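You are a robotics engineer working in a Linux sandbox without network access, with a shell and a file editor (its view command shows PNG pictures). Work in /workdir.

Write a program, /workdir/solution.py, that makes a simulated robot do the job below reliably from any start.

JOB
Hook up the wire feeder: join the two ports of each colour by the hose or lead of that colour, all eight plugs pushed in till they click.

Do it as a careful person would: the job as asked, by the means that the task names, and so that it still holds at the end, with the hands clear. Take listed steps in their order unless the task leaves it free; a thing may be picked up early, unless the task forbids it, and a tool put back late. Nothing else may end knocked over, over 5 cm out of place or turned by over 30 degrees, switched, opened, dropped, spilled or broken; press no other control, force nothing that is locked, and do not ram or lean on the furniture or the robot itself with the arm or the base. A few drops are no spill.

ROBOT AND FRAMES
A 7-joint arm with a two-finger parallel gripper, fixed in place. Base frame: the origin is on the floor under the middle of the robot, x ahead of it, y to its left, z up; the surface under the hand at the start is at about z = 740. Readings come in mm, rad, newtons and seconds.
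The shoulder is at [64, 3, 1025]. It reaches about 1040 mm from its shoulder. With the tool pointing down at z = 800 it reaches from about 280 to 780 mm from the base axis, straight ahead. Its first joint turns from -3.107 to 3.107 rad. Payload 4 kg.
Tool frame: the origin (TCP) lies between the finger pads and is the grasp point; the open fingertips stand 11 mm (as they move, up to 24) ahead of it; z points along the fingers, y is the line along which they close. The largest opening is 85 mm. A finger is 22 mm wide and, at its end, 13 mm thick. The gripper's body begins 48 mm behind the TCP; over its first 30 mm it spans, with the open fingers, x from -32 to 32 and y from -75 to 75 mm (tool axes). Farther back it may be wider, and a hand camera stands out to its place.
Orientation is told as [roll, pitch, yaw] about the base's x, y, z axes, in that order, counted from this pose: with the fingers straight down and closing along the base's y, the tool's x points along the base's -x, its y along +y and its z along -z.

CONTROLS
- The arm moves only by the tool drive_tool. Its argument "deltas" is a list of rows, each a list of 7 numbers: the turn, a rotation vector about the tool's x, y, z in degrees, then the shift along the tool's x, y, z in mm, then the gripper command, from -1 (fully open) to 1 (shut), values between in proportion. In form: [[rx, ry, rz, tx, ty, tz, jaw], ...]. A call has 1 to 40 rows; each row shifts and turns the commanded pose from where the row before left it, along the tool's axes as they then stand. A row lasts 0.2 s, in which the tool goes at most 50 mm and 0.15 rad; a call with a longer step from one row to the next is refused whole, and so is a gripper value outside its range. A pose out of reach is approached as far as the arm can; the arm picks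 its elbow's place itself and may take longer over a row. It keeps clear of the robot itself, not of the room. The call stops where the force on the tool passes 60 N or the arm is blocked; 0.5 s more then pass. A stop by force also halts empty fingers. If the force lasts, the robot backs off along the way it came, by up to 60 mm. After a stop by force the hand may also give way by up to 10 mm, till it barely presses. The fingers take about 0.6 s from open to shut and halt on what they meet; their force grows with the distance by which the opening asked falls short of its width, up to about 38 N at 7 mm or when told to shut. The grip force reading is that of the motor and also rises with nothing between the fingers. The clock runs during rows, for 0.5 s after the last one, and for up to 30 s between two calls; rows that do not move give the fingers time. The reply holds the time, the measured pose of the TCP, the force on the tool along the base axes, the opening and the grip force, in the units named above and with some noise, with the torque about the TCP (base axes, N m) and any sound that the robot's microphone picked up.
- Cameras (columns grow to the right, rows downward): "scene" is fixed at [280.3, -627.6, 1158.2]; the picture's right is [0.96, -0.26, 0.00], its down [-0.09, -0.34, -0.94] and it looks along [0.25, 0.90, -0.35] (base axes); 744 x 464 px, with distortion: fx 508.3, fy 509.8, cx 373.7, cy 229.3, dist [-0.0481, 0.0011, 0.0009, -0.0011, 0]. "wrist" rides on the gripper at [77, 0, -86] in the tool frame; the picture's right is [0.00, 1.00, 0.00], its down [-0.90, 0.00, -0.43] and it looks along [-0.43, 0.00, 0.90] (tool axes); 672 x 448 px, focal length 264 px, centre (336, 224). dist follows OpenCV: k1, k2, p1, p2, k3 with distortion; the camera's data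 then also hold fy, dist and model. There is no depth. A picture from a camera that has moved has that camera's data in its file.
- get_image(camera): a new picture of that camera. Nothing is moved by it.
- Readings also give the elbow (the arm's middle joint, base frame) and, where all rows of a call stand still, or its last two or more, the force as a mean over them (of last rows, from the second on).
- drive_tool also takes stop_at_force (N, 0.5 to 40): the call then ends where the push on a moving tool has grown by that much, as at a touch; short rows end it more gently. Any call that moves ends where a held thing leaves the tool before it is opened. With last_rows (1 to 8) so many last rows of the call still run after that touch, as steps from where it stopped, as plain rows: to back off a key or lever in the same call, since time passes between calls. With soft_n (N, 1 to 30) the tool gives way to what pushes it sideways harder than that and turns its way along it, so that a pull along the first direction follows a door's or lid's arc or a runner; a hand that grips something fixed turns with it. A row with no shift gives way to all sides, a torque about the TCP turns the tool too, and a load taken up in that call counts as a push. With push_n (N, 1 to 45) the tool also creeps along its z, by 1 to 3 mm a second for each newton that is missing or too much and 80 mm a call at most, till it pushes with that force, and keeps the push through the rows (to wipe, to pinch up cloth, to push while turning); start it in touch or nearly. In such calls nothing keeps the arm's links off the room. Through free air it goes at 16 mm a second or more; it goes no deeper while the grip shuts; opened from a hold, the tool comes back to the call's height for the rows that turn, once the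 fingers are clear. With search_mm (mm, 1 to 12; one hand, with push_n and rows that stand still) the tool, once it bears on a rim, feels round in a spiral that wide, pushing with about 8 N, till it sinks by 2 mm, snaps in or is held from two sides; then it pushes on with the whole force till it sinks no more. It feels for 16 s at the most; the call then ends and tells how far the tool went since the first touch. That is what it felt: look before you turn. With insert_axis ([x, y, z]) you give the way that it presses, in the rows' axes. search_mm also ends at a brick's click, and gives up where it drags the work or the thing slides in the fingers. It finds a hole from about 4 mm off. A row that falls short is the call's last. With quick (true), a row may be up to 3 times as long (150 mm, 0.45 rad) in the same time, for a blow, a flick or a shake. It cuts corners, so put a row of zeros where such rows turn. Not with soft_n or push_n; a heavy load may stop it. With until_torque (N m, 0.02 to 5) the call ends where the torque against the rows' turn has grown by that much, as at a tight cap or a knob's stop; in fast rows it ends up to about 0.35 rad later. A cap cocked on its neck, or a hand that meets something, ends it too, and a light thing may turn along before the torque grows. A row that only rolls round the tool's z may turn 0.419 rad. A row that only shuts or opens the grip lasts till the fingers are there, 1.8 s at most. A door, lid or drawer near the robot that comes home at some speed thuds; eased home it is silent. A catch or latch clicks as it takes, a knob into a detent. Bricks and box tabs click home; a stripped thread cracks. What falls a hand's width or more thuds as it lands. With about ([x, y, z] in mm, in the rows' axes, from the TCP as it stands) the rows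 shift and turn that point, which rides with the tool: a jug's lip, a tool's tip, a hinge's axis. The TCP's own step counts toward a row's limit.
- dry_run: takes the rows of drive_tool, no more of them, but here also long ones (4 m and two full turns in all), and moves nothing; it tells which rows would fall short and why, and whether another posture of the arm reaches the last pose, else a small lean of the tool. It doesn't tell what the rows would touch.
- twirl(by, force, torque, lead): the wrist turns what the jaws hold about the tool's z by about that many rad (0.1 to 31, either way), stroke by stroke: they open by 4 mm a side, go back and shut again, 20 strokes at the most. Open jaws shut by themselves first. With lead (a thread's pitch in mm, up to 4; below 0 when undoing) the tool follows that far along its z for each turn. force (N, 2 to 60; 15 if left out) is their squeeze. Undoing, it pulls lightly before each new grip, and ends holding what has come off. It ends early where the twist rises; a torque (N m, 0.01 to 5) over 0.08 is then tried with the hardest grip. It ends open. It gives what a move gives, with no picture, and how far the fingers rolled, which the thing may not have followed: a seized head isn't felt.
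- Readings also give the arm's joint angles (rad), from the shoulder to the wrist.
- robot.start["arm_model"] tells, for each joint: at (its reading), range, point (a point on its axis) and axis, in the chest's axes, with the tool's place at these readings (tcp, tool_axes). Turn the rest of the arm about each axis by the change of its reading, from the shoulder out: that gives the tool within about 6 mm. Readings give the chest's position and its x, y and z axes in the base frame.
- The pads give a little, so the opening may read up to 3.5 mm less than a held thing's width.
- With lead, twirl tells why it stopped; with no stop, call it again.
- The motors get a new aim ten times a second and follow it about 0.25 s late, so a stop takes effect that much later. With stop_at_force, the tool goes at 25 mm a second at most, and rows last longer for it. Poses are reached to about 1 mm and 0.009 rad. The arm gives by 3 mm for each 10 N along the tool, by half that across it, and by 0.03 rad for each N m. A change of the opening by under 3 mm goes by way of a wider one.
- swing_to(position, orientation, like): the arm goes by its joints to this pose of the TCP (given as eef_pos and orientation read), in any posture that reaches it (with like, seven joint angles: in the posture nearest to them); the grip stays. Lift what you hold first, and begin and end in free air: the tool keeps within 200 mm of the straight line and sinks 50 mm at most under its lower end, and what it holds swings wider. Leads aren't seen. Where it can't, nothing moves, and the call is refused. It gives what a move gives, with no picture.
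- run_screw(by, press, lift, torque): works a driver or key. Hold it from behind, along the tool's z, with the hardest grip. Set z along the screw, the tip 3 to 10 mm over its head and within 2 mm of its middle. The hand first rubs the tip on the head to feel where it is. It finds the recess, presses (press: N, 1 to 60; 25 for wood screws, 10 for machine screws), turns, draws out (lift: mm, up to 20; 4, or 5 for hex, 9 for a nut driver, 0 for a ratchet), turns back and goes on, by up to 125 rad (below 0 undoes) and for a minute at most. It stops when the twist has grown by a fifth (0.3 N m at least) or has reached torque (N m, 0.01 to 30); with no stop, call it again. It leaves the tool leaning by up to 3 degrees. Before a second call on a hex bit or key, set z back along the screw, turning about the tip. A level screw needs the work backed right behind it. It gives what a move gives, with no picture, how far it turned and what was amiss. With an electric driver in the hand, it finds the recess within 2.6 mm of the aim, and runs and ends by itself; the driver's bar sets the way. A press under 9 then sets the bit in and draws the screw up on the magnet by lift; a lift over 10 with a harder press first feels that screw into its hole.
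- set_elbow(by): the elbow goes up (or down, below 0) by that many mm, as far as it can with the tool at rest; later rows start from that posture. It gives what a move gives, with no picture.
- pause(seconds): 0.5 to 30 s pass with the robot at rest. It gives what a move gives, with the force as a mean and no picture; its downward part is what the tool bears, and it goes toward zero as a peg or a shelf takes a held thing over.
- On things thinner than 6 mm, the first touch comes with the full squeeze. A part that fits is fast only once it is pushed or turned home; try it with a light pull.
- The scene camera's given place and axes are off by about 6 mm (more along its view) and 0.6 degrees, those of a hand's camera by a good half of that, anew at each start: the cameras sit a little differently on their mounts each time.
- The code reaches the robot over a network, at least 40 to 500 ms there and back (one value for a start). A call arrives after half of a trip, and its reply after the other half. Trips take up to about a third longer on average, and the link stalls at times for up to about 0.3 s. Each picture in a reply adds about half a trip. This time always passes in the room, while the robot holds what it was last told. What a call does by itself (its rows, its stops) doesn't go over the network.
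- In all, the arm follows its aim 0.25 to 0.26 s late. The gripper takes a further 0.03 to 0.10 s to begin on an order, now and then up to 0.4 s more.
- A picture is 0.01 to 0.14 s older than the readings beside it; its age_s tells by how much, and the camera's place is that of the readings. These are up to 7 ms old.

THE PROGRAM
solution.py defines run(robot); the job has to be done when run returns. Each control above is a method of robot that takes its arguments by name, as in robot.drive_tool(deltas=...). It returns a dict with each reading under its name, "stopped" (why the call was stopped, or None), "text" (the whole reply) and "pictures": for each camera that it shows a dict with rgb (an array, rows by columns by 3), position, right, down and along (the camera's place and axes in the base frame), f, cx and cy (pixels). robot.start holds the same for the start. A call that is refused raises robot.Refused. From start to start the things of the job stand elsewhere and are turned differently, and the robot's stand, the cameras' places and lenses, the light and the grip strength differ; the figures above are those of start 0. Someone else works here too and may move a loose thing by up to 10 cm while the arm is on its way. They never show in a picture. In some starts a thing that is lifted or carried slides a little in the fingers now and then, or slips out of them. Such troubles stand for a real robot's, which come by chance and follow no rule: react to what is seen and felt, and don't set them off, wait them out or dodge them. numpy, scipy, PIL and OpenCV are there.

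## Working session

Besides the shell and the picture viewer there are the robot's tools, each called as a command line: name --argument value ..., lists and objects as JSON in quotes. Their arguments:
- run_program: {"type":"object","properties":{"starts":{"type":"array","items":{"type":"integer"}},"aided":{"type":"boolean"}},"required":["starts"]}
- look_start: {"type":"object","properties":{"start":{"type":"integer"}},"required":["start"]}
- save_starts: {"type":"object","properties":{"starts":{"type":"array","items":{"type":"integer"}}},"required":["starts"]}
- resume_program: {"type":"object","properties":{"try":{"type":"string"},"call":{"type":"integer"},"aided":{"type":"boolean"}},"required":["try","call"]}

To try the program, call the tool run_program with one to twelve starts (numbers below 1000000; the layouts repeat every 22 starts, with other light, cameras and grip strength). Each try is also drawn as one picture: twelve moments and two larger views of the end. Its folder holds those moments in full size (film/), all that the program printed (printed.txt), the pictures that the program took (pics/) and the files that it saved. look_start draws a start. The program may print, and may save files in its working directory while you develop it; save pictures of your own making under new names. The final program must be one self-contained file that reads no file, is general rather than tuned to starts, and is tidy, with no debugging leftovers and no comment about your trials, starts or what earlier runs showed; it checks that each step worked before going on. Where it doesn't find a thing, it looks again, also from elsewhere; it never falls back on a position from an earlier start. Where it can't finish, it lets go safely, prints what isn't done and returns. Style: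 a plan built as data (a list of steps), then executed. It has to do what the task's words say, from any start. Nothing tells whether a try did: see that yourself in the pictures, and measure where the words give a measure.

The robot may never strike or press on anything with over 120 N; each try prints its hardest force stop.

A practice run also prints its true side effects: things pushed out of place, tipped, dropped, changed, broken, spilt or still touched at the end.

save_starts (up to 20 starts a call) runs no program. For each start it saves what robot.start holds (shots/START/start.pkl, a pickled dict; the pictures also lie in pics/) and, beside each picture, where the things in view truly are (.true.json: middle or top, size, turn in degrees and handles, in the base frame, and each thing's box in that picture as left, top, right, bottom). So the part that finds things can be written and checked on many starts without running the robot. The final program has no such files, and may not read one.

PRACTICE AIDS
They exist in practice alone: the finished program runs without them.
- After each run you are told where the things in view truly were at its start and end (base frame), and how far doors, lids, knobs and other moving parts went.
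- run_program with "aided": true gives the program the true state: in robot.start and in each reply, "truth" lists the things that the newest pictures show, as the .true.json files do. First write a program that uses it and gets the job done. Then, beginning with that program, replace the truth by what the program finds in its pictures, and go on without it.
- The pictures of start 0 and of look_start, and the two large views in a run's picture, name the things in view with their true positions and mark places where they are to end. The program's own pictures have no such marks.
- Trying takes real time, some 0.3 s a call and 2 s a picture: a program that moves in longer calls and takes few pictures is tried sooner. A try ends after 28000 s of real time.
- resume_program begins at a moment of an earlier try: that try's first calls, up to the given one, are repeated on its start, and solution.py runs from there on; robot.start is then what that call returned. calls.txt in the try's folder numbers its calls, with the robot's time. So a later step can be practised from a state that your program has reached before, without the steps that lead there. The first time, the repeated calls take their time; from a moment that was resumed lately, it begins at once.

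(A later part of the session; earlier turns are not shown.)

```bash
cd /workdir && ls && wc -l src/*.py && cat src/00_head.py src/10_arm.py
```

```text
build.sh
dev
mont.py
pics
runs
shots
solution.py
src
start0
v
   65 src/00_head.py
  152 src/10_arm.py
   73 src/20_view.py
  143 src/30_panel.py
   71 src/40_plug.py
  125 src/50_chart.py
  479 src/60_job.py
   38 src/70_plan.py
 1146 total
"""Hook up the wire feeder: join the two ports of each colour by the lead of that colour.

Lengths are in mm, angles in degrees and forces in N. Places are in the robot's base frame,
or in the panel's: s along the row of ports, d out from its face, z up from the floor.
"""
import itertools
from collections import Counter, deque, namedtuple

import cv2
import numpy as np
from scipy import ndimage
from scipy.optimize import least_squares
from scipy.spatial.transform import Rotation

COLOURS = ("red", "green", "blue", "yellow")
UP = np.array([0.0, 0.0, 1.0])

# The equipment. A plug's place is the middle of its coloured barrel.
BENCH_Z = 740.0
PORT_HEIGHT = 40.0
BLOCK_HEIGHT = 86.0
RING_RADIUS = 20.0
BARREL_RADIUS = 9.0
BARREL_HALF = 13.0
BOOT_END = 24.0
NOSE_END = 34.0
HOSE_RADIUS = 3.5
SEATED_D = 18.5
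LEAD_LENGTH = {"red": 320.0, "green": 320.0, "blue": 380.0, "yellow": 380.0}


class Trouble(Exception):
    """A step did not work out. It may be tried again after a new look."""


def unit(vector):
    return np.asarray(vector, float) / np.linalg.norm(vector)


def distance(a, b):
    return np.linalg.norm(a - b, axis=-1)


def wrap(angle):
    return (angle + 180.0) % 360.0 - 180.0


def heading(yaw):
    """The level unit vector of a yaw."""
    return np.array([np.cos(np.radians(yaw)), np.sin(np.radians(yaw)), 0.0])


def yaw_of(vector):
    return float(np.degrees(np.arctan2(vector[1], vector[0])))


def at_height(point, z):
    return np.array([point[0], point[1], z])


def grid(*axes):
    """All points that have their coordinates from these lists."""
    return np.array(list(itertools.product(*axes)), float)


# ---------------------------------------------------------------------------------- the arm

TOOL_DOWN = np.diag([-1.0, 1.0, -1.0])
WIDE_OPEN = 85.0
WRIST_LENGTH = 309.0
WRIST_REACH = 720.0
INNER_REACH = 300.0
WINDING = (-150.0, 210.0)


class Pose(namedtuple("Pose", "at yaw tilt")):
    """A pose of the TCP. The camera trails behind the yaw; a tilt swings the fingers forward.

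    The yaw is not wrapped: it also tells how far the wrist is wound.
    """

    @property
    def axes(self):
        return Rotation.from_euler("yz", [-self.tilt, self.yaw], degrees=True).as_matrix() @ TOOL_DOWN

    def shifted(self, by):
        return Pose(self.at + by, self.yaw, self.tilt)

    def towards(self, other, share):
        return Pose(*(a + (b - a) * share for a, b in zip(self, other)))


def hand_points(width):
    """Points on the outside of the hand, in the tool's axes, with the fingers that far open."""
    heights = np.arange(22.0, -150.0, -6.0)
    depth = np.interp(-heights, [-22, 10, 16, 46, 48, 80, 84], [11, 11, 19, 19, 32, 32, 55])
    breadth = np.interp(-heights, [-22, 10, 30, 56, 84], [width / 2 + 13, width / 2 + 19, width / 2 + 31, 58, 72])
    rims = [[(-x, y * min(1, 20 / x), z), (-min(x, 20), y, z), (0, y, z), (min(x, 20), y, z), (x, y * min(1, 20 / x), z),
             (x, 0, z), (-x, 0, z)] for x, y, z in zip(depth, breadth, heights)]
    half = np.vstack([*rims, grid((60, 85, 110), (0, 25), (-75, -100, -125))])
    return np.vstack([half, half * [1, -1, 1]])


class Arm:
    """Turns poses into rows for drive_tool and keeps the newest readings."""

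    def __init__(self, robot):
        self.robot = robot
        self.width = WIDE_OPEN
        self.yaw = 0.0
        self.shoulder = np.add(robot.start["chest position"], robot.start["arm_model"]["point"][0]) * [1, 1, 0]
        self.shoulder[2] = robot.start["chest position"][2]
        self.note(robot.start)

    def note(self, reply, aim=None):
        """Takes in a reply; aim is the pose that the call was to end at."""
        self.reply = reply
        self.at = np.array(reply["eef_pos"], float)
        self.axes = Rotation.from_euler("xyz", reply["orientation"]).as_matrix() @ TOOL_DOWN
        near = self.yaw if aim is None else aim.yaw
        self.yaw = near + wrap(yaw_of(self.axes[:, 1]) - 90.0 - near)
        self.tilt = float(np.degrees(np.arctan2(self.axes[:, 2] @ heading(self.yaw), -self.axes[2, 2])))
        self.aim_at, self.aim_axes = self.at, self.axes
        if aim is not None and not reply["stopped"] and np.linalg.norm(aim.at - self.at) < 10:
            # The commanded pose cannot be read: it lies between the one asked and the one reached.
            half = Rotation.from_matrix(aim.axes @ self.axes.T).as_rotvec() / 2
            self.aim_at = (aim.at + self.at) / 2
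            self.aim_axes = Rotation.from_rotvec(half).as_matrix() @ self.axes
        return reply

    @property
    def pose(self):
        return Pose(self.at, self.yaw, self.tilt)

    @property
    def opening(self):
        return self.reply["opening"]

    @property
    def force(self):
        return np.array(self.reply.get("mean force", self.reply["force"]), float)

    @property
    def jaw(self):
        return 1.0 - 2.0 * self.width / WIDE_OPEN

    def reaches(self, pose):
        """Tells whether the wrist gets there and can be wound that far."""
        wrist = pose.at - WRIST_LENGTH * pose.axes[:, 2] - self.shoulder
        return (np.linalg.norm(wrist) < WRIST_REACH and np.hypot(*pose.at[:2]) > INNER_REACH
                and WINDING[0] < pose.yaw - yaw_of(pose.at - self.shoulder) < WINDING[1])

    def wound(self, at, yaw):
        """A yaw as the wrist has to be wound for it at a place."""
        middle = yaw_of(at - self.shoulder) + np.mean(WINDING)
        return middle + wrap(yaw - middle)

    def still(self, count=1):
        return [[0.0] * 6 + [self.jaw]] * count

    def rows(self, poses):
        at, axes, rows = self.aim_at, self.aim_axes, []
        for pose in poses:
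            turn = Rotation.from_matrix(axes.T @ pose.axes).as_rotvec(degrees=True)
            rows.append([float(value) for value in (*turn, *(axes.T @ (pose.at - at)), self.jaw)])
            at, axes = pose.at, pose.axes
        return rows

    def between(self, way, step, turn):
        """The poses of a way, one for each row."""
        poses, last = [], self.pose
        for pose in way:
            turned = np.hypot(pose.yaw - last.yaw, pose.tilt - last.tilt)
            count = int(max(np.linalg.norm(pose.at - last.at) / step, turned / turn)) + 1
            poses += [last.towards(pose, (index + 1) / count) for index in range(count)]
            last = pose
        return poses

    def move(self, *way, step=38.0, turn=6.5, guard=None):
        """Goes along the poses. With guard it stops at that much force. Tells whether it arrived."""
        poses = self.between(way, step, turn)
        options = {"stop_at_force": guard} if guard else {}
        while poses:
            count = max(1, sum(abs(pose.yaw - self.yaw) < 170 for pose in poses[:39]))
            part, poses = poses[:count], poses[count:]
            self.note(self.robot.drive_tool(deltas=self.rows(part) + self.still(), **options), part[-1])
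            if self.reply["stopped"] or np.linalg.norm(self.at - part[-1].at) > 15:
                return False
        return True

    def go(self, *way, **options):
        """A move that has to arrive."""
        if not self.move(*way, **options):
            raise Trouble("the arm stopped on its way: %s" % (self.reply["stopped"] or "it fell short"))

    def settle(self, pose):
        """Takes up what is left of the way to a pose."""
        for _ in range(3):
            if distance(self.at, pose.at) > 0.7:
                self.go(pose)

    def grip(self, width):
        self.width = width
        self.note(self.robot.drive_tool(deltas=self.still()))

    def swing(self, pose, like):
        orientation = Rotation.from_matrix(pose.axes @ TOOL_DOWN).as_euler("xyz")
        self.yaw = pose.yaw
        self.note(self.robot.swing_to(position=pose.at.tolist(), orientation=orientation.tolist(), like=like))


# The hand camera has to trail the fingers, and there the wrist's last joint is at its stop
# unless the wrist is turned over. That is done from a pose with the wrist nearly straight.
STRAIGHT_WRIST = (Pose(np.array([560.0, 100.0, 1170.0]), 10.0, 57.0), [0.8, -0.15, 0.55, 2.0, 0.55, 0.28, 2.55])
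HOME = (Pose(np.array([480.0, 200.0, 1050.0]), 10.0, 10.0), [-0.23, 0.45, -1.07, 1.53, -2.6, -1.27, -0.73])
```

```bash
cd /workdir && cat src/60_job.py src/70_plan.py
```

```text
# ----------------------------------------------------------------------------------- the job

# Where the hand camera stands to look at the ports: s, d, height, yaw from the panel's, tilt.
PORT_VIEWS = ((-170, 190, 190, 0, 22), (-60, 170, 160, -35, 22), (-230, 150, 140, 35, 25), (-20, 120, 190, 0, 0),
              (-30, 160, 160, 35, 22), (200, 160, 160, -35, 22), (170, 130, 140, 0, 15))
SURVEY_S = (-340, -150, 40, 230)
CAMERA_AT = np.array([77.0, 0.0, -86.0])

FINGERTIP = 23.0
PLUG_OPENING = 28.0
HOSE_OPENING = 22.0
GRIP_DEPTH = 16.0
TILTS = (12.0, 22.0)
RAKE_TILT = 20.0
CARRY_HEIGHT = 70.0
SNAG = 15.0


def finger_points(pose, width, at):
    """Where the open fingers come down on the bench when they grip at a place."""
    marks = grid((-11, 0, 11), [side * (width / 2 + y) for side in (-1, 1) for y in (-3, 2, 7, 12)])
    return at + marks @ np.array([heading(pose.yaw), heading(pose.yaw + 90)])


class Job:
    """The steps of the job, and what the robot knows so far."""

    def __init__(self, robot):
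        self.robot, self.arm = robot, Arm(robot)
        self.mount = np.zeros(7)
        self.panel = self.chart = None
        self.held = None
        self.failures = []

    # Looking and getting about.

    def look(self):
        return View(self.robot.get_image(camera="wrist")["pictures"]["wrist"], self.mount, self.arm.opening)

    def look_from(self, s, d, height, yaw, tilt):
        """Looks with the camera at that place before the panel, or as near to it as the arm reaches."""
        pose = Pose(self.panel.place(s, d, self.panel.bench_z + height), self.panel.yaw + yaw, tilt)
        pose = pose.shifted(-pose.axes @ CAMERA_AT)
        while not self.arm.reaches(pose) and distance(pose.at, HOME[0].at) > 50:
            pose = pose.shifted(10 * unit((HOME[0].at - pose.at) * [1, 1, 0]))
        self.travel(pose)
        return self.look()

    def travel(self, goal):
        """Takes the empty hand to a pose, over the leads and clear of the machines."""
        panel, arm = self.panel, self.arm
        start = arm.pose
        lowest = min(start.at[2], goal.at[2])
        if lowest > panel.bench_z + 70 and all(panel.clearance(start.towards(goal, share), arm.width) > 12
                                               for share in np.linspace(0, 1, 12)):
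            return arm.go(goal)
        way = []
        for pose in (start, goal):
            over = pose._replace(at=at_height(pose.at, max(pose.at[2], panel.bench_z + 130)))
            out = over.shifted(-max(0.0, 120 - panel.d(over.at)) * panel.inward)
            while not arm.reaches(out._replace(yaw=arm.wound(out.at, out.yaw))) and distance(out.at, HOME[0].at) > 250:
                out = out.shifted(10 * unit((HOME[0].at - out.at) * [1, 1, 0]))
            way.append((over if arm.reaches(over) else out, out))
        return arm.go(way[0][0], way[0][1], way[1][1], way[1][0], goal)

    def turn_wrist_over(self):
        self.arm.swing(*STRAIGHT_WRIST)
        self.arm.swing(*HOME)

    def find_ports(self):
        """Finds the row of ports from afar, then measures it and the camera's mount from near by."""
        self.mount, rings, panel = np.zeros(7), [], None
        for azimuth in (25, -15, 65, -55, 105):
            self.arm.go(Pose(at_height(460 * heading(azimuth), BENCH_Z + 270), azimuth - 5.0, 20.0))
            rings += find_rings(self.look())
            panel = row_of(rings)
            if panel and len(panel.ports) >= 6:
                break
        if not panel:
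            raise Trouble("the ports are not in sight")
        self.panel = panel
        views = [self.look_from(*station) for station in PORT_VIEWS]
        panel = row_of(rings + [ring for view in views for ring in find_rings(view)])
        panel, mount, misfit = calibrate(views, panel)
        if misfit > 0.6:
            raise Trouble("the pictures of the ports do not agree")
        self.panel, self.mount = panel, mount

    def survey(self):
        """Charts the bench anew, unless nothing has been touched since the last time."""
        if self.chart is None:
            self.arm.width = WIDE_OPEN if self.arm.at[2] > self.panel.bench_z + 120 else self.arm.width
            stations = SURVEY_S if self.panel.s(self.arm.at) < 0 else SURVEY_S[::-1]
            self.rise()
            self.arm.width = WIDE_OPEN
            self.chart = Chart(self.panel, [self.look_from(s, 200, 320, 0, -8) for s in stations])
        return self.chart

    def rise(self):
        """Lifts the hand straight out of what is on the bench, and away from the panel."""
        arm, panel = self.arm, self.panel
        if arm.at[2] < panel.bench_z + 125 or panel.d(arm.at) < 80:
            up = arm.pose._replace(at=at_height(arm.at, max(arm.at[2], panel.bench_z + 100)))
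            out = up.shifted(35 * UP - max(0.0, 100 - panel.d(up.at)) * panel.inward)
            arm.move(up, step=25)
            arm.move(out)

    # Choosing what to take hold of.

    def grips(self, at, yaw, width):
        """The poses that grip something on the bench with the hand along a yaw, where it has reach and room."""
        poses = []
        for tilt in TILTS:
            pose = Pose(at, self.arm.wound(at, yaw), tilt)
            floor = self.panel.bench_z + FINGERTIP * np.cos(np.radians(tilt)) + 11 * np.sin(np.radians(tilt))
            pose = pose.shifted(pose.axes[:, 2] * (floor - at[2]) / pose.axes[2, 2])
            if self.arm.reaches(pose.shifted(55 * UP)) and self.panel.clearance(pose, width) > 3:
                poses.append(pose)
        return poses

    def free_grip(self, colour, at, yaw, width):
        """A grip whose fingers come down on the bare bench, or None."""
        for pose in self.grips(at, yaw, width):
            fingers = finger_points(pose, width, at)
            if self.chart.gap(colour, fingers) > 2.5 and self.chart.read(self.chart.inland, at)[0] > 12:
                return pose
        return None

    def failed(self, move, at):
        """How often this move has failed about here."""
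        return sum(move == other and distance(at, there) < 30 for other, there in self.failures)

    def resting_place(self, port, side, length, radius=145.0):
        """Where a lead runs, that far from its plug in a port, when it lies curved to one side."""
        turn = min(np.pi / 2, max(0.0, length - BOOT_END) / radius)
        straight = max(0.0, length - BOOT_END - radius * turn)
        s = self.panel.s(port.at) + side * (radius * (1 - np.cos(turn)) + straight)
        at = self.panel.place(s, SEATED_D + BOOT_END + radius * np.sin(turn), self.panel.bench_z + HOSE_RADIUS)
        return Spot(at, self.panel.yaw + 180 - side * np.degrees(turn))

    def choose_end(self, colour):
        """The plug of a lead that is best taken next, if any is in sight, and the port for it.

        The first plug goes to the port that has the lead pulled along rather than pushed.
        """
        panel, plugs = self.panel, self.chart.plugs[colour]
        ports = panel.ports_of(colour, [False])
        if len(ports) == 1 or not plugs:
            return (plugs[0] if plugs else None), ports[0]
        options = []
        for plug in plugs:
            ends = [other.at for other in plugs if other is not plug]
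            tail = ends[0] if ends else plug.at - LEAD_LENGTH[colour] * heading(plug.yaw)
            side = 1 if panel.s(tail) > panel.s(plug.at) else -1
            port = ports[0] if side > 0 else ports[1]
            rest = panel.s(self.resting_place(port, side, LEAD_LENGTH[colour]).at)
            cost = max(0.0, side * (rest - panel.s(tail))) + 100 * (panel.ends[0] < rest < panel.ends[1])
            cost += 120 * (self.free_grip(colour, plug.at, plug.yaw, PLUG_OPENING) is None)
            cost += 400 * (not self.arm.reaches(Pose(plug.at + 60 * UP, yaw_of(plug.at), TILTS[0])))
            options.append((cost + 80 * self.failed("take", plug.at), plug, port))
        return min(options, key=lambda option: option[0])[1:]

    def lead_order(self):
        """Leads with ports between those of another come first; otherwise those that lie nearer to the panel."""
        def rank(colour):
            first, last = (self.panel.ports.index(port) for port in self.panel.ports_of(colour))
            plug, _ = self.choose_end(colour)
            return last - first, self.panel.d(plug.at) if plug else 0.0
        self.survey()
        return sorted(COLOURS, key=rank)

    # Gripping and carrying.

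    def come_down(self, pose):
        """Lowers the open fingers to a grip till they touch. Gives how far above the bench they stopped."""
        arm = self.arm
        arm.go(pose.shifted(32 * UP), step=25)
        arm.settle(pose.shifted(32 * UP))
        if arm.move(pose.shifted(8 * UP), step=5, guard=4):
            arm.move(pose.shifted(-6 * UP), step=1.5, guard=2.5)
        return arm.at[2] - pose.at[2]

    def take(self, plug):
        """Measures a plug from two sides, grips it and lifts it off the bench."""
        arm, panel = self.arm, self.panel
        hover = self.grips(plug.at, plug.yaw, PLUG_OPENING)[0].shifted(55 * UP)
        sides = [hover.shifted(40 * UP + side * 70 * heading(plug.yaw + 90)) for side in (-1, 1)]
        side = max(sides, key=lambda pose: (panel.clearance(pose, PLUG_OPENING) > 10, -distance(pose.at, arm.shoulder)))
        arm.width = PLUG_OPENING
        self.travel(side)
        views = [self.look()]
        spread = np.array([8.0, 8.0, 4.0, 12.0, 8.0])
        first, share = fit_plug(views, plug, spread)
        poses = self.grips(first.at, first.yaw, PLUG_OPENING)
        if share < 0.5 or not poses:
            raise Trouble("the %s plug is not where it lay" % plug.colour)
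        arm.go(poses[0].shifted(55 * UP))
        views.append(self.look())
        plug, share = fit_plug(views, first._replace(at=at_height(first.at, plug.at[2]), pitch=0.0), spread,
                               [0, 0, first.at[2] - plug.at[2], 0, first.pitch])
        poses = self.grips(at_height(plug.at, max(plug.at[2], self.chart.z)), plug.yaw, PLUG_OPENING)
        if share < 0.6 or not poses:
            raise Trouble("the %s plug is not clear in the pictures" % plug.colour)
        if plug.at[2] < self.chart.z + 1.5 and abs(plug.pitch) < 3.5:
            plug = plug._replace(at=at_height(plug.at, self.chart.z), pitch=0.0)
        self.chart = None
        self.come_down(poses[0])
        if (plug.at - arm.at) @ arm.axes[:, 2] > FINGERTIP - 3:
            raise Trouble("something is under the fingers beside the %s plug" % plug.colour)
        arm.grip(0.0)
        self.held = Plug(plug.colour, (plug.at - arm.at) @ arm.axes * [1, 0, 1], 0.0, plug.pitch - arm.tilt)
        if abs(arm.opening - 2 * BARREL_RADIUS) > 2.0:
            raise Trouble("the fingers do not hold the %s plug by its barrel" % plug.colour)
        self.carry(arm.pose.shifted(20 * UP))

    def in_hand(self):
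        """The held plug in the base frame. It is kept in the tool's axes, with its pitch less the tool's tilt."""
        arm, held = self.arm, self.held
        return Plug(held.colour, arm.at + arm.axes @ held.at, arm.yaw, held.pitch + arm.tilt)

    def check_grip(self):
        """Looks at how the plug sits in the fingers now, for it may have slid."""
        view, guess = self.look(), self.in_hand()
        spread = np.array([4.0, 0.5, 1.5, 1.5, 12.0])
        fits = [fit_plug([view], guess, spread)]
        if fits[0][1] < 0.8:
            fits += [fit_plug([view], guess, spread, [x, 0, 0, 0, pitch]) for x in (-5, 5) for pitch in (-20, 0, 20)]
        plug, share = max(fits, key=lambda fit: fit[1])
        if share < 0.55 or abs(self.arm.opening - 2 * BARREL_RADIUS) > 2.0:
            raise Trouble("the %s plug does not sit well in the fingers" % guess.colour)
        self.held = Plug(plug.colour, (plug.at - self.arm.at) @ self.arm.axes * [1, 0, 1], 0.0, plug.pitch - self.arm.tilt)

    def holding(self, at, yaw):
        """The pose that has the held plug at a place, as level as the hand may lean."""
        pose = Pose(at, yaw, float(np.clip(-self.held.pitch, 4.0, 32.0)))
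        return pose.shifted(-pose.axes @ self.held.at)

    def carry(self, *way):
        self.arm.go(*way, step=5.0, turn=3.0, guard=SNAG)

    def let_go(self):
        """Sets down whatever the fingers hold, opens them and lifts them clear."""
        arm, panel = self.arm, self.panel
        self.held = self.chart = None
        if panel is None:
            return
        if arm.width == 0.0 and arm.opening > 2.5:
            out = arm.pose.shifted(-max(0.0, 90 - panel.d(arm.at)) * panel.inward)
            if arm.at[2] > panel.bench_z + 35:
                arm.move(out, step=5, guard=SNAG)
            arm.move(arm.pose._replace(at=at_height(arm.at, panel.bench_z + 20)), step=4, guard=3)
            arm.grip(PLUG_OPENING)
        self.rise()

    # Plugging in.

    def push_home(self, port):
        """Pushes the held plug into a port. Tells whether it has latched."""
        arm, inward = self.arm, self.panel.inward
        seat = self.holding(port.at - SEATED_D * inward, self.panel.yaw)
        if abs(self.held.pitch + seat.tilt) > 6:
            raise Trouble("the %s plug is askew in the fingers" % port.colour)
        self.carry(seat.shifted(-25 * inward))
        arm.settle(seat.shifted(-25 * inward))
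        arm.move(seat.shifted(5 * inward), step=2.0, guard=6)
        heard = bool(arm.reply.get("heard"))
        if not heard and (seat.at - arm.at) @ inward > 10:
            arm.note(self.robot.drive_tool(deltas=arm.still(3), push_n=20, search_mm=4,
                                           insert_axis=(inward @ arm.axes).tolist()))
            heard = bool(arm.reply.get("heard"))
        if not heard and (seat.at - arm.at) @ inward < 10:
            arm.move(arm.pose.shifted(14 * inward), step=1.5, guard=22)
            heard = bool(arm.reply.get("heard"))
        if heard and (seat.at - arm.at) @ inward < 4:
            return True
        self.ease()
        if (seat.at - arm.at) @ inward < 4 and not arm.move(arm.pose.shifted(-5 * inward), step=0.8, guard=7):
            return True
        arm.move(arm.pose.shifted(((seat.at - arm.at) @ inward - 34) * inward), step=4, guard=SNAG)
        return False

    def ease(self):
        """Gives way to the force on the hand, by as much as the arm is sprung."""
        if np.linalg.norm(self.arm.force) > 5:
            self.arm.move(self.arm.pose.shifted(0.12 * self.arm.force))

    def plug_in(self, plug, port):
        arm, panel = self.arm, self.panel
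        self.take(plug)
        height = panel.bench_z + CARRY_HEIGHT
        self.carry(self.holding(at_height(self.in_hand().at, height), arm.yaw),
                   self.holding(panel.place(panel.s(port.at), 75, height), panel.yaw),
                   self.holding(port.at - 55 * panel.inward, panel.yaw))
        for _ in range(3):
            self.check_grip()
            if self.push_home(port):
                break
        else:
            raise Trouble("the %s plug does not go in" % port.colour)
        port.taken, self.held = True, None
        self.ease()
        arm.grip(PLUG_OPENING)
        self.rise()

    # Moving a lead so that its plug can be gripped.

    def shifts(self, colour, plug):
        """Ways to take a lead by its hose to a better place: their costs, grips and goals."""
        panel, chart = self.panel, self.chart
        seated, spots = panel.ports_of(colour, [True]), chart.spots(colour)
        if plug:
            end = plug.at
        elif spots:
            end = max((spot.at for spot in spots), key=lambda at: distance(at, seated[0].at if seated else panel.origin))
        options = []
        for spot in spots:
            if distance(spot.at, end) > 150 or chart.read(chart.inland, spot.at)[0] < 25:
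                continue
            towards = spot.yaw + 180 * (heading(spot.yaw) @ (spot.at - seated[0].at if seated and not plug else end - spot.at) < 0)
            if seated:
                goals = self.curved_goals(seated[0], spot, plug)
            else:
                goals = [(cost, Spot(spot.at + by, towards)) for cost, by in self.parallel_goals(colour, plug, end)]
            for turn in (0, 180):
                grip = self.free_grip(colour, spot.at, towards + turn, HOSE_OPENING)
                for cost, goal in goals if grip else []:
                    there = Pose(at_height(goal.at, grip.at[2]), grip.yaw + self.swing_of(spot, towards, goal), grip.tilt)
                    if self.arm.reaches(there.shifted(60 * UP)) and panel.clearance(there, HOSE_OPENING) > 5:
                        cost += distance(spot.at, end) + 80 * self.failed("shift", spot.at)
                        options.append((cost, spot, grip, there))
                        break
        return options

    def swing_of(self, spot, towards, goal):
        """How far a hose turns on its way to a goal, never pointing at the panel on the way."""
        away = self.panel.yaw + 180
        return wrap(goal.yaw - away) - wrap(towards - away) if goal.yaw != towards else 0.0

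    def curved_goals(self, port, spot, plug):
        """Places for a spot of a lead that is in one port, curved toward its other port; the best first."""
        colour, whole = port.colour, LEAD_LENGTH[port.colour]
        side = np.sign(self.panel.s(self.panel.ports_of(colour, [False])[0].at) - self.panel.s(port.at))
        length = whole - distance(spot.at, plug.at) if plug else distance(spot.at, port.at) - SEATED_D
        goals = []
        for radius in (80.0, 100.0, 120.0, 140.0, 160.0, 180.0):
            end = self.resting_place(port, side, whole, radius)
            cost = self.crowding(colour, end) + 0.2 * abs(radius - 130) + 40 * self.failed("rest", end.at)
            goals.append((cost, self.resting_place(port, side, length, radius)))
        return sorted(goals, key=lambda goal: goal[0])

    def parallel_goals(self, colour, plug, end):
        """Shifts that take the end of a loose lead to a free place; the best first."""
        key = (colour, id(self.chart))
        if getattr(self, "shift_key", None) != key:
            yaw = plug.yaw if plug else self.panel.yaw + 90
            goals = []
            for along, across in grid(np.arange(-60, 121, 20), np.arange(-120, 121, 15)):
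                by = along * heading(yaw) + across * heading(yaw + 90)
                if np.hypot(along, across) > 25:
                    cost = self.crowding(colour, Spot(end + by, yaw)) + 0.2 * np.hypot(along, across) + max(0.0, -along)
                    goals.append((cost, by))
            self.shift_key, self.shift_goals = key, sorted(goals, key=lambda goal: goal[0])[:8]
        return self.shift_goals

    def crowding(self, colour, place):
        """How bad a place is for a plug: near other leads, the bench's edge or the machines, or out of reach."""
        chart, pose = self.chart, Pose(place.at + 20 * UP, self.arm.wound(place.at, place.yaw), TILTS[0])
        cost = 4 * max(0.0, 25 - chart.gap(colour, np.vstack([finger_points(pose, PLUG_OPENING, place.at), place.at])))
        cost += 3 * max(0.0, 75 - chart.read(chart.inland, place.at)[0])
        cost += 4 * max(0.0, 35 - self.panel.clearance(pose, PLUG_OPENING))
        return cost + 300 * (not self.arm.reaches(pose.shifted(100 * UP)))

    def shift(self, colour, spot, grip, there):
        """Takes a hose between the fingers, carries it to another place and lays it down."""
        arm, panel = self.arm, self.panel
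        hanging = not self.chart.plugs[colour]
        arm.width = HOSE_OPENING
        self.travel(grip.shifted(55 * UP))
        spots = Chart(panel, [self.look()]).spots(colour)
        near = min(spots, key=lambda other: distance(other.at, spot.at), default=None)
        if near is None or distance(near.at, spot.at) > 25:
            raise Trouble("the %s hose is not where it lay" % colour)
        across = heading(grip.yaw + 90)
        self.chart = None
        self.come_down(grip.shifted((near.at - spot.at) @ across * across))
        arm.grip(0.0)
        if not 2.5 < arm.opening < 10:
            raise Trouble("the fingers missed the %s hose" % colour)
        lift = (95.0 if hanging else 35.0) * UP
        seated = panel.ports_of(colour, [True])
        slack = 0.2 * lift[2] * unit((seated[0].at - arm.at) * [1, 1, 0]) if seated else 0.0
        self.carry(arm.pose.shifted(lift + slack), there.shifted(lift), there.shifted(12 * UP))
        self.let_go()

    def rakes(self, colour, plug):
        """Ways to draw a lead out from the panel with the shut fingers: their costs, places and first poses."""
        panel, options = self.panel, []
        spots = [(spot.at, 8.0) for spot in self.chart.spots(colour)] + ([(plug.at, 14.0)] if plug else [])
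        for at, lead in spots:
            if panel.d(at) > 90 or (plug and distance(at, plug.at) > 260):
                continue
            for spare in (6.0, 3.0, 0.0):
                tilt = np.radians(RAKE_TILT)
                tip = panel.place(panel.s(at), panel.d(at) - lead - spare - 11 * np.cos(tilt), panel.bench_z + 11 * np.sin(tilt))
                pose = Pose(tip, panel.yaw, RAKE_TILT)
                pose = pose.shifted(-(FINGERTIP + 1) * pose.axes[:, 2])
                if self.arm.reaches(pose.shifted(55 * UP)) and panel.clearance(pose, 0.0) > 1.5:
                    cost = (distance(at, plug.at) if plug else 0.0) + 60 - 5 * spare + 80 * self.failed("rake", at)
                    options.append((cost, at, pose))
                    break
        return options

    def rake(self, at, pose):
        arm, panel = self.arm, self.panel
        self.chart = None
        arm.width = 0.0
        self.travel(pose.shifted(55 * UP - 15 * panel.inward))
        if self.come_down(pose) > 5:
            raise Trouble("the fingers found no room behind the lead")
        start = arm.pose.shifted(1.2 * UP)
        stroke = max(60.0, 95 - panel.d(at) + 8)
        arm.go(start)
        arm.go(start.shifted(-stroke * panel.inward), step=5, guard=SNAG)
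        arm.go(arm.pose.shifted(12 * panel.inward + 10 * UP))
        self.rise()

    def loosen(self, colour, plug):
        """Moves a lead whose plug cannot be gripped where it is."""
        options = [(cost, "shift", spot.at, (colour, spot, *poses)) for cost, spot, *poses in self.shifts(colour, plug)]
        if plug and not self.grips(plug.at, plug.yaw, PLUG_OPENING):
            options += [(cost, "rake", at, (at, pose)) for cost, at, pose in self.rakes(colour, plug)]
        if not options:
            raise Trouble("there is no place to take hold of the %s lead" % colour)
        _, move, at, arguments = min(options, key=lambda option: option[0])
        print("%s lead: %s" % (colour, move))
        self.failures.append((move, at))
        getattr(self, move)(*arguments)

    # The steps.

    def clear_of_panel(self, colour):
        """Sees to it that the hand has room at the plug that is to go in first."""
        for _ in range(4):
            self.survey()
            plug, _ = self.choose_end(colour)
            if plug is None or self.grips(plug.at, plug.yaw, PLUG_OPENING):
                return
            self.loosen(colour, plug)

    def connect(self, colour, count):
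        """Sees to it that so many plugs of a lead are in their ports."""
        for _ in range(5):
            if len(self.panel.ports_of(colour, [True])) >= count:
                return
            self.survey()
            plug, port = self.choose_end(colour)
            if plug and self.free_grip(colour, plug.at, plug.yaw, PLUG_OPENING) and self.ready(plug, port):
                self.failures.append(("take", plug.at))
                self.plug_in(plug, port)
                print("%s lead: plug %d is in" % (colour, len(self.panel.ports_of(colour, [True]))))
                return
            self.loosen(colour, plug)
        raise Trouble("the %s lead does not come to lie where its plug can be gripped" % colour)

    def ready(self, plug, port):
        """Tells whether a plug can go to its port from where it lies without a twist in the lead."""
        if self.failed("take", plug.at) > 1:
            return False
        seated = self.panel.ports_of(plug.colour, [True])
        if not seated:
            return True
        side = np.sign(self.panel.s(port.at) - self.panel.s(seated[0].at))
        return -60 < side * (self.arm.wound(plug.at, plug.yaw) - self.panel.yaw) < 190

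    def park(self):
        self.rise()
        self.travel(HOME[0])


# ---------------------------------------------------------------------------------- the plan

Step = namedtuple("Step", "action arguments", defaults=((),))
TRIES = 4

OPENING = [Step(Job.turn_wrist_over), Step(Job.find_ports)]


def plan(order):
    return ([Step(Job.clear_of_panel, (colour,)) for colour in order]
            + [Step(Job.connect, (colour, count)) for colour in order for count in (1, 2)])


def execute(job, steps):
    """Does the steps in their order, each with a few tries. Gives those that did not work out."""
    undone = []
    for step in steps:
        for _ in range(TRIES):
            try:
                step.action(job, *step.arguments)
                break
            except (Trouble, job.robot.Refused) as trouble:
                print("%s: %s" % (step.action.__name__, trouble))
                job.let_go()
        else:
            undone.append(step)
    return undone


def run(robot):
    job = Job(robot)
    if execute(job, OPENING):
        print("Not done: the ports were not found, and no lead is hooked up.")
        return
    undone = execute(job, plan(job.lead_order()))
    execute(job, undone + [Step(Job.park)])
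    empty = [port.colour for port in job.panel.ports if not port.taken]
    print("Not done: no plug in these ports: %s." % ", ".join(empty) if empty else "All eight plugs are in.")
```

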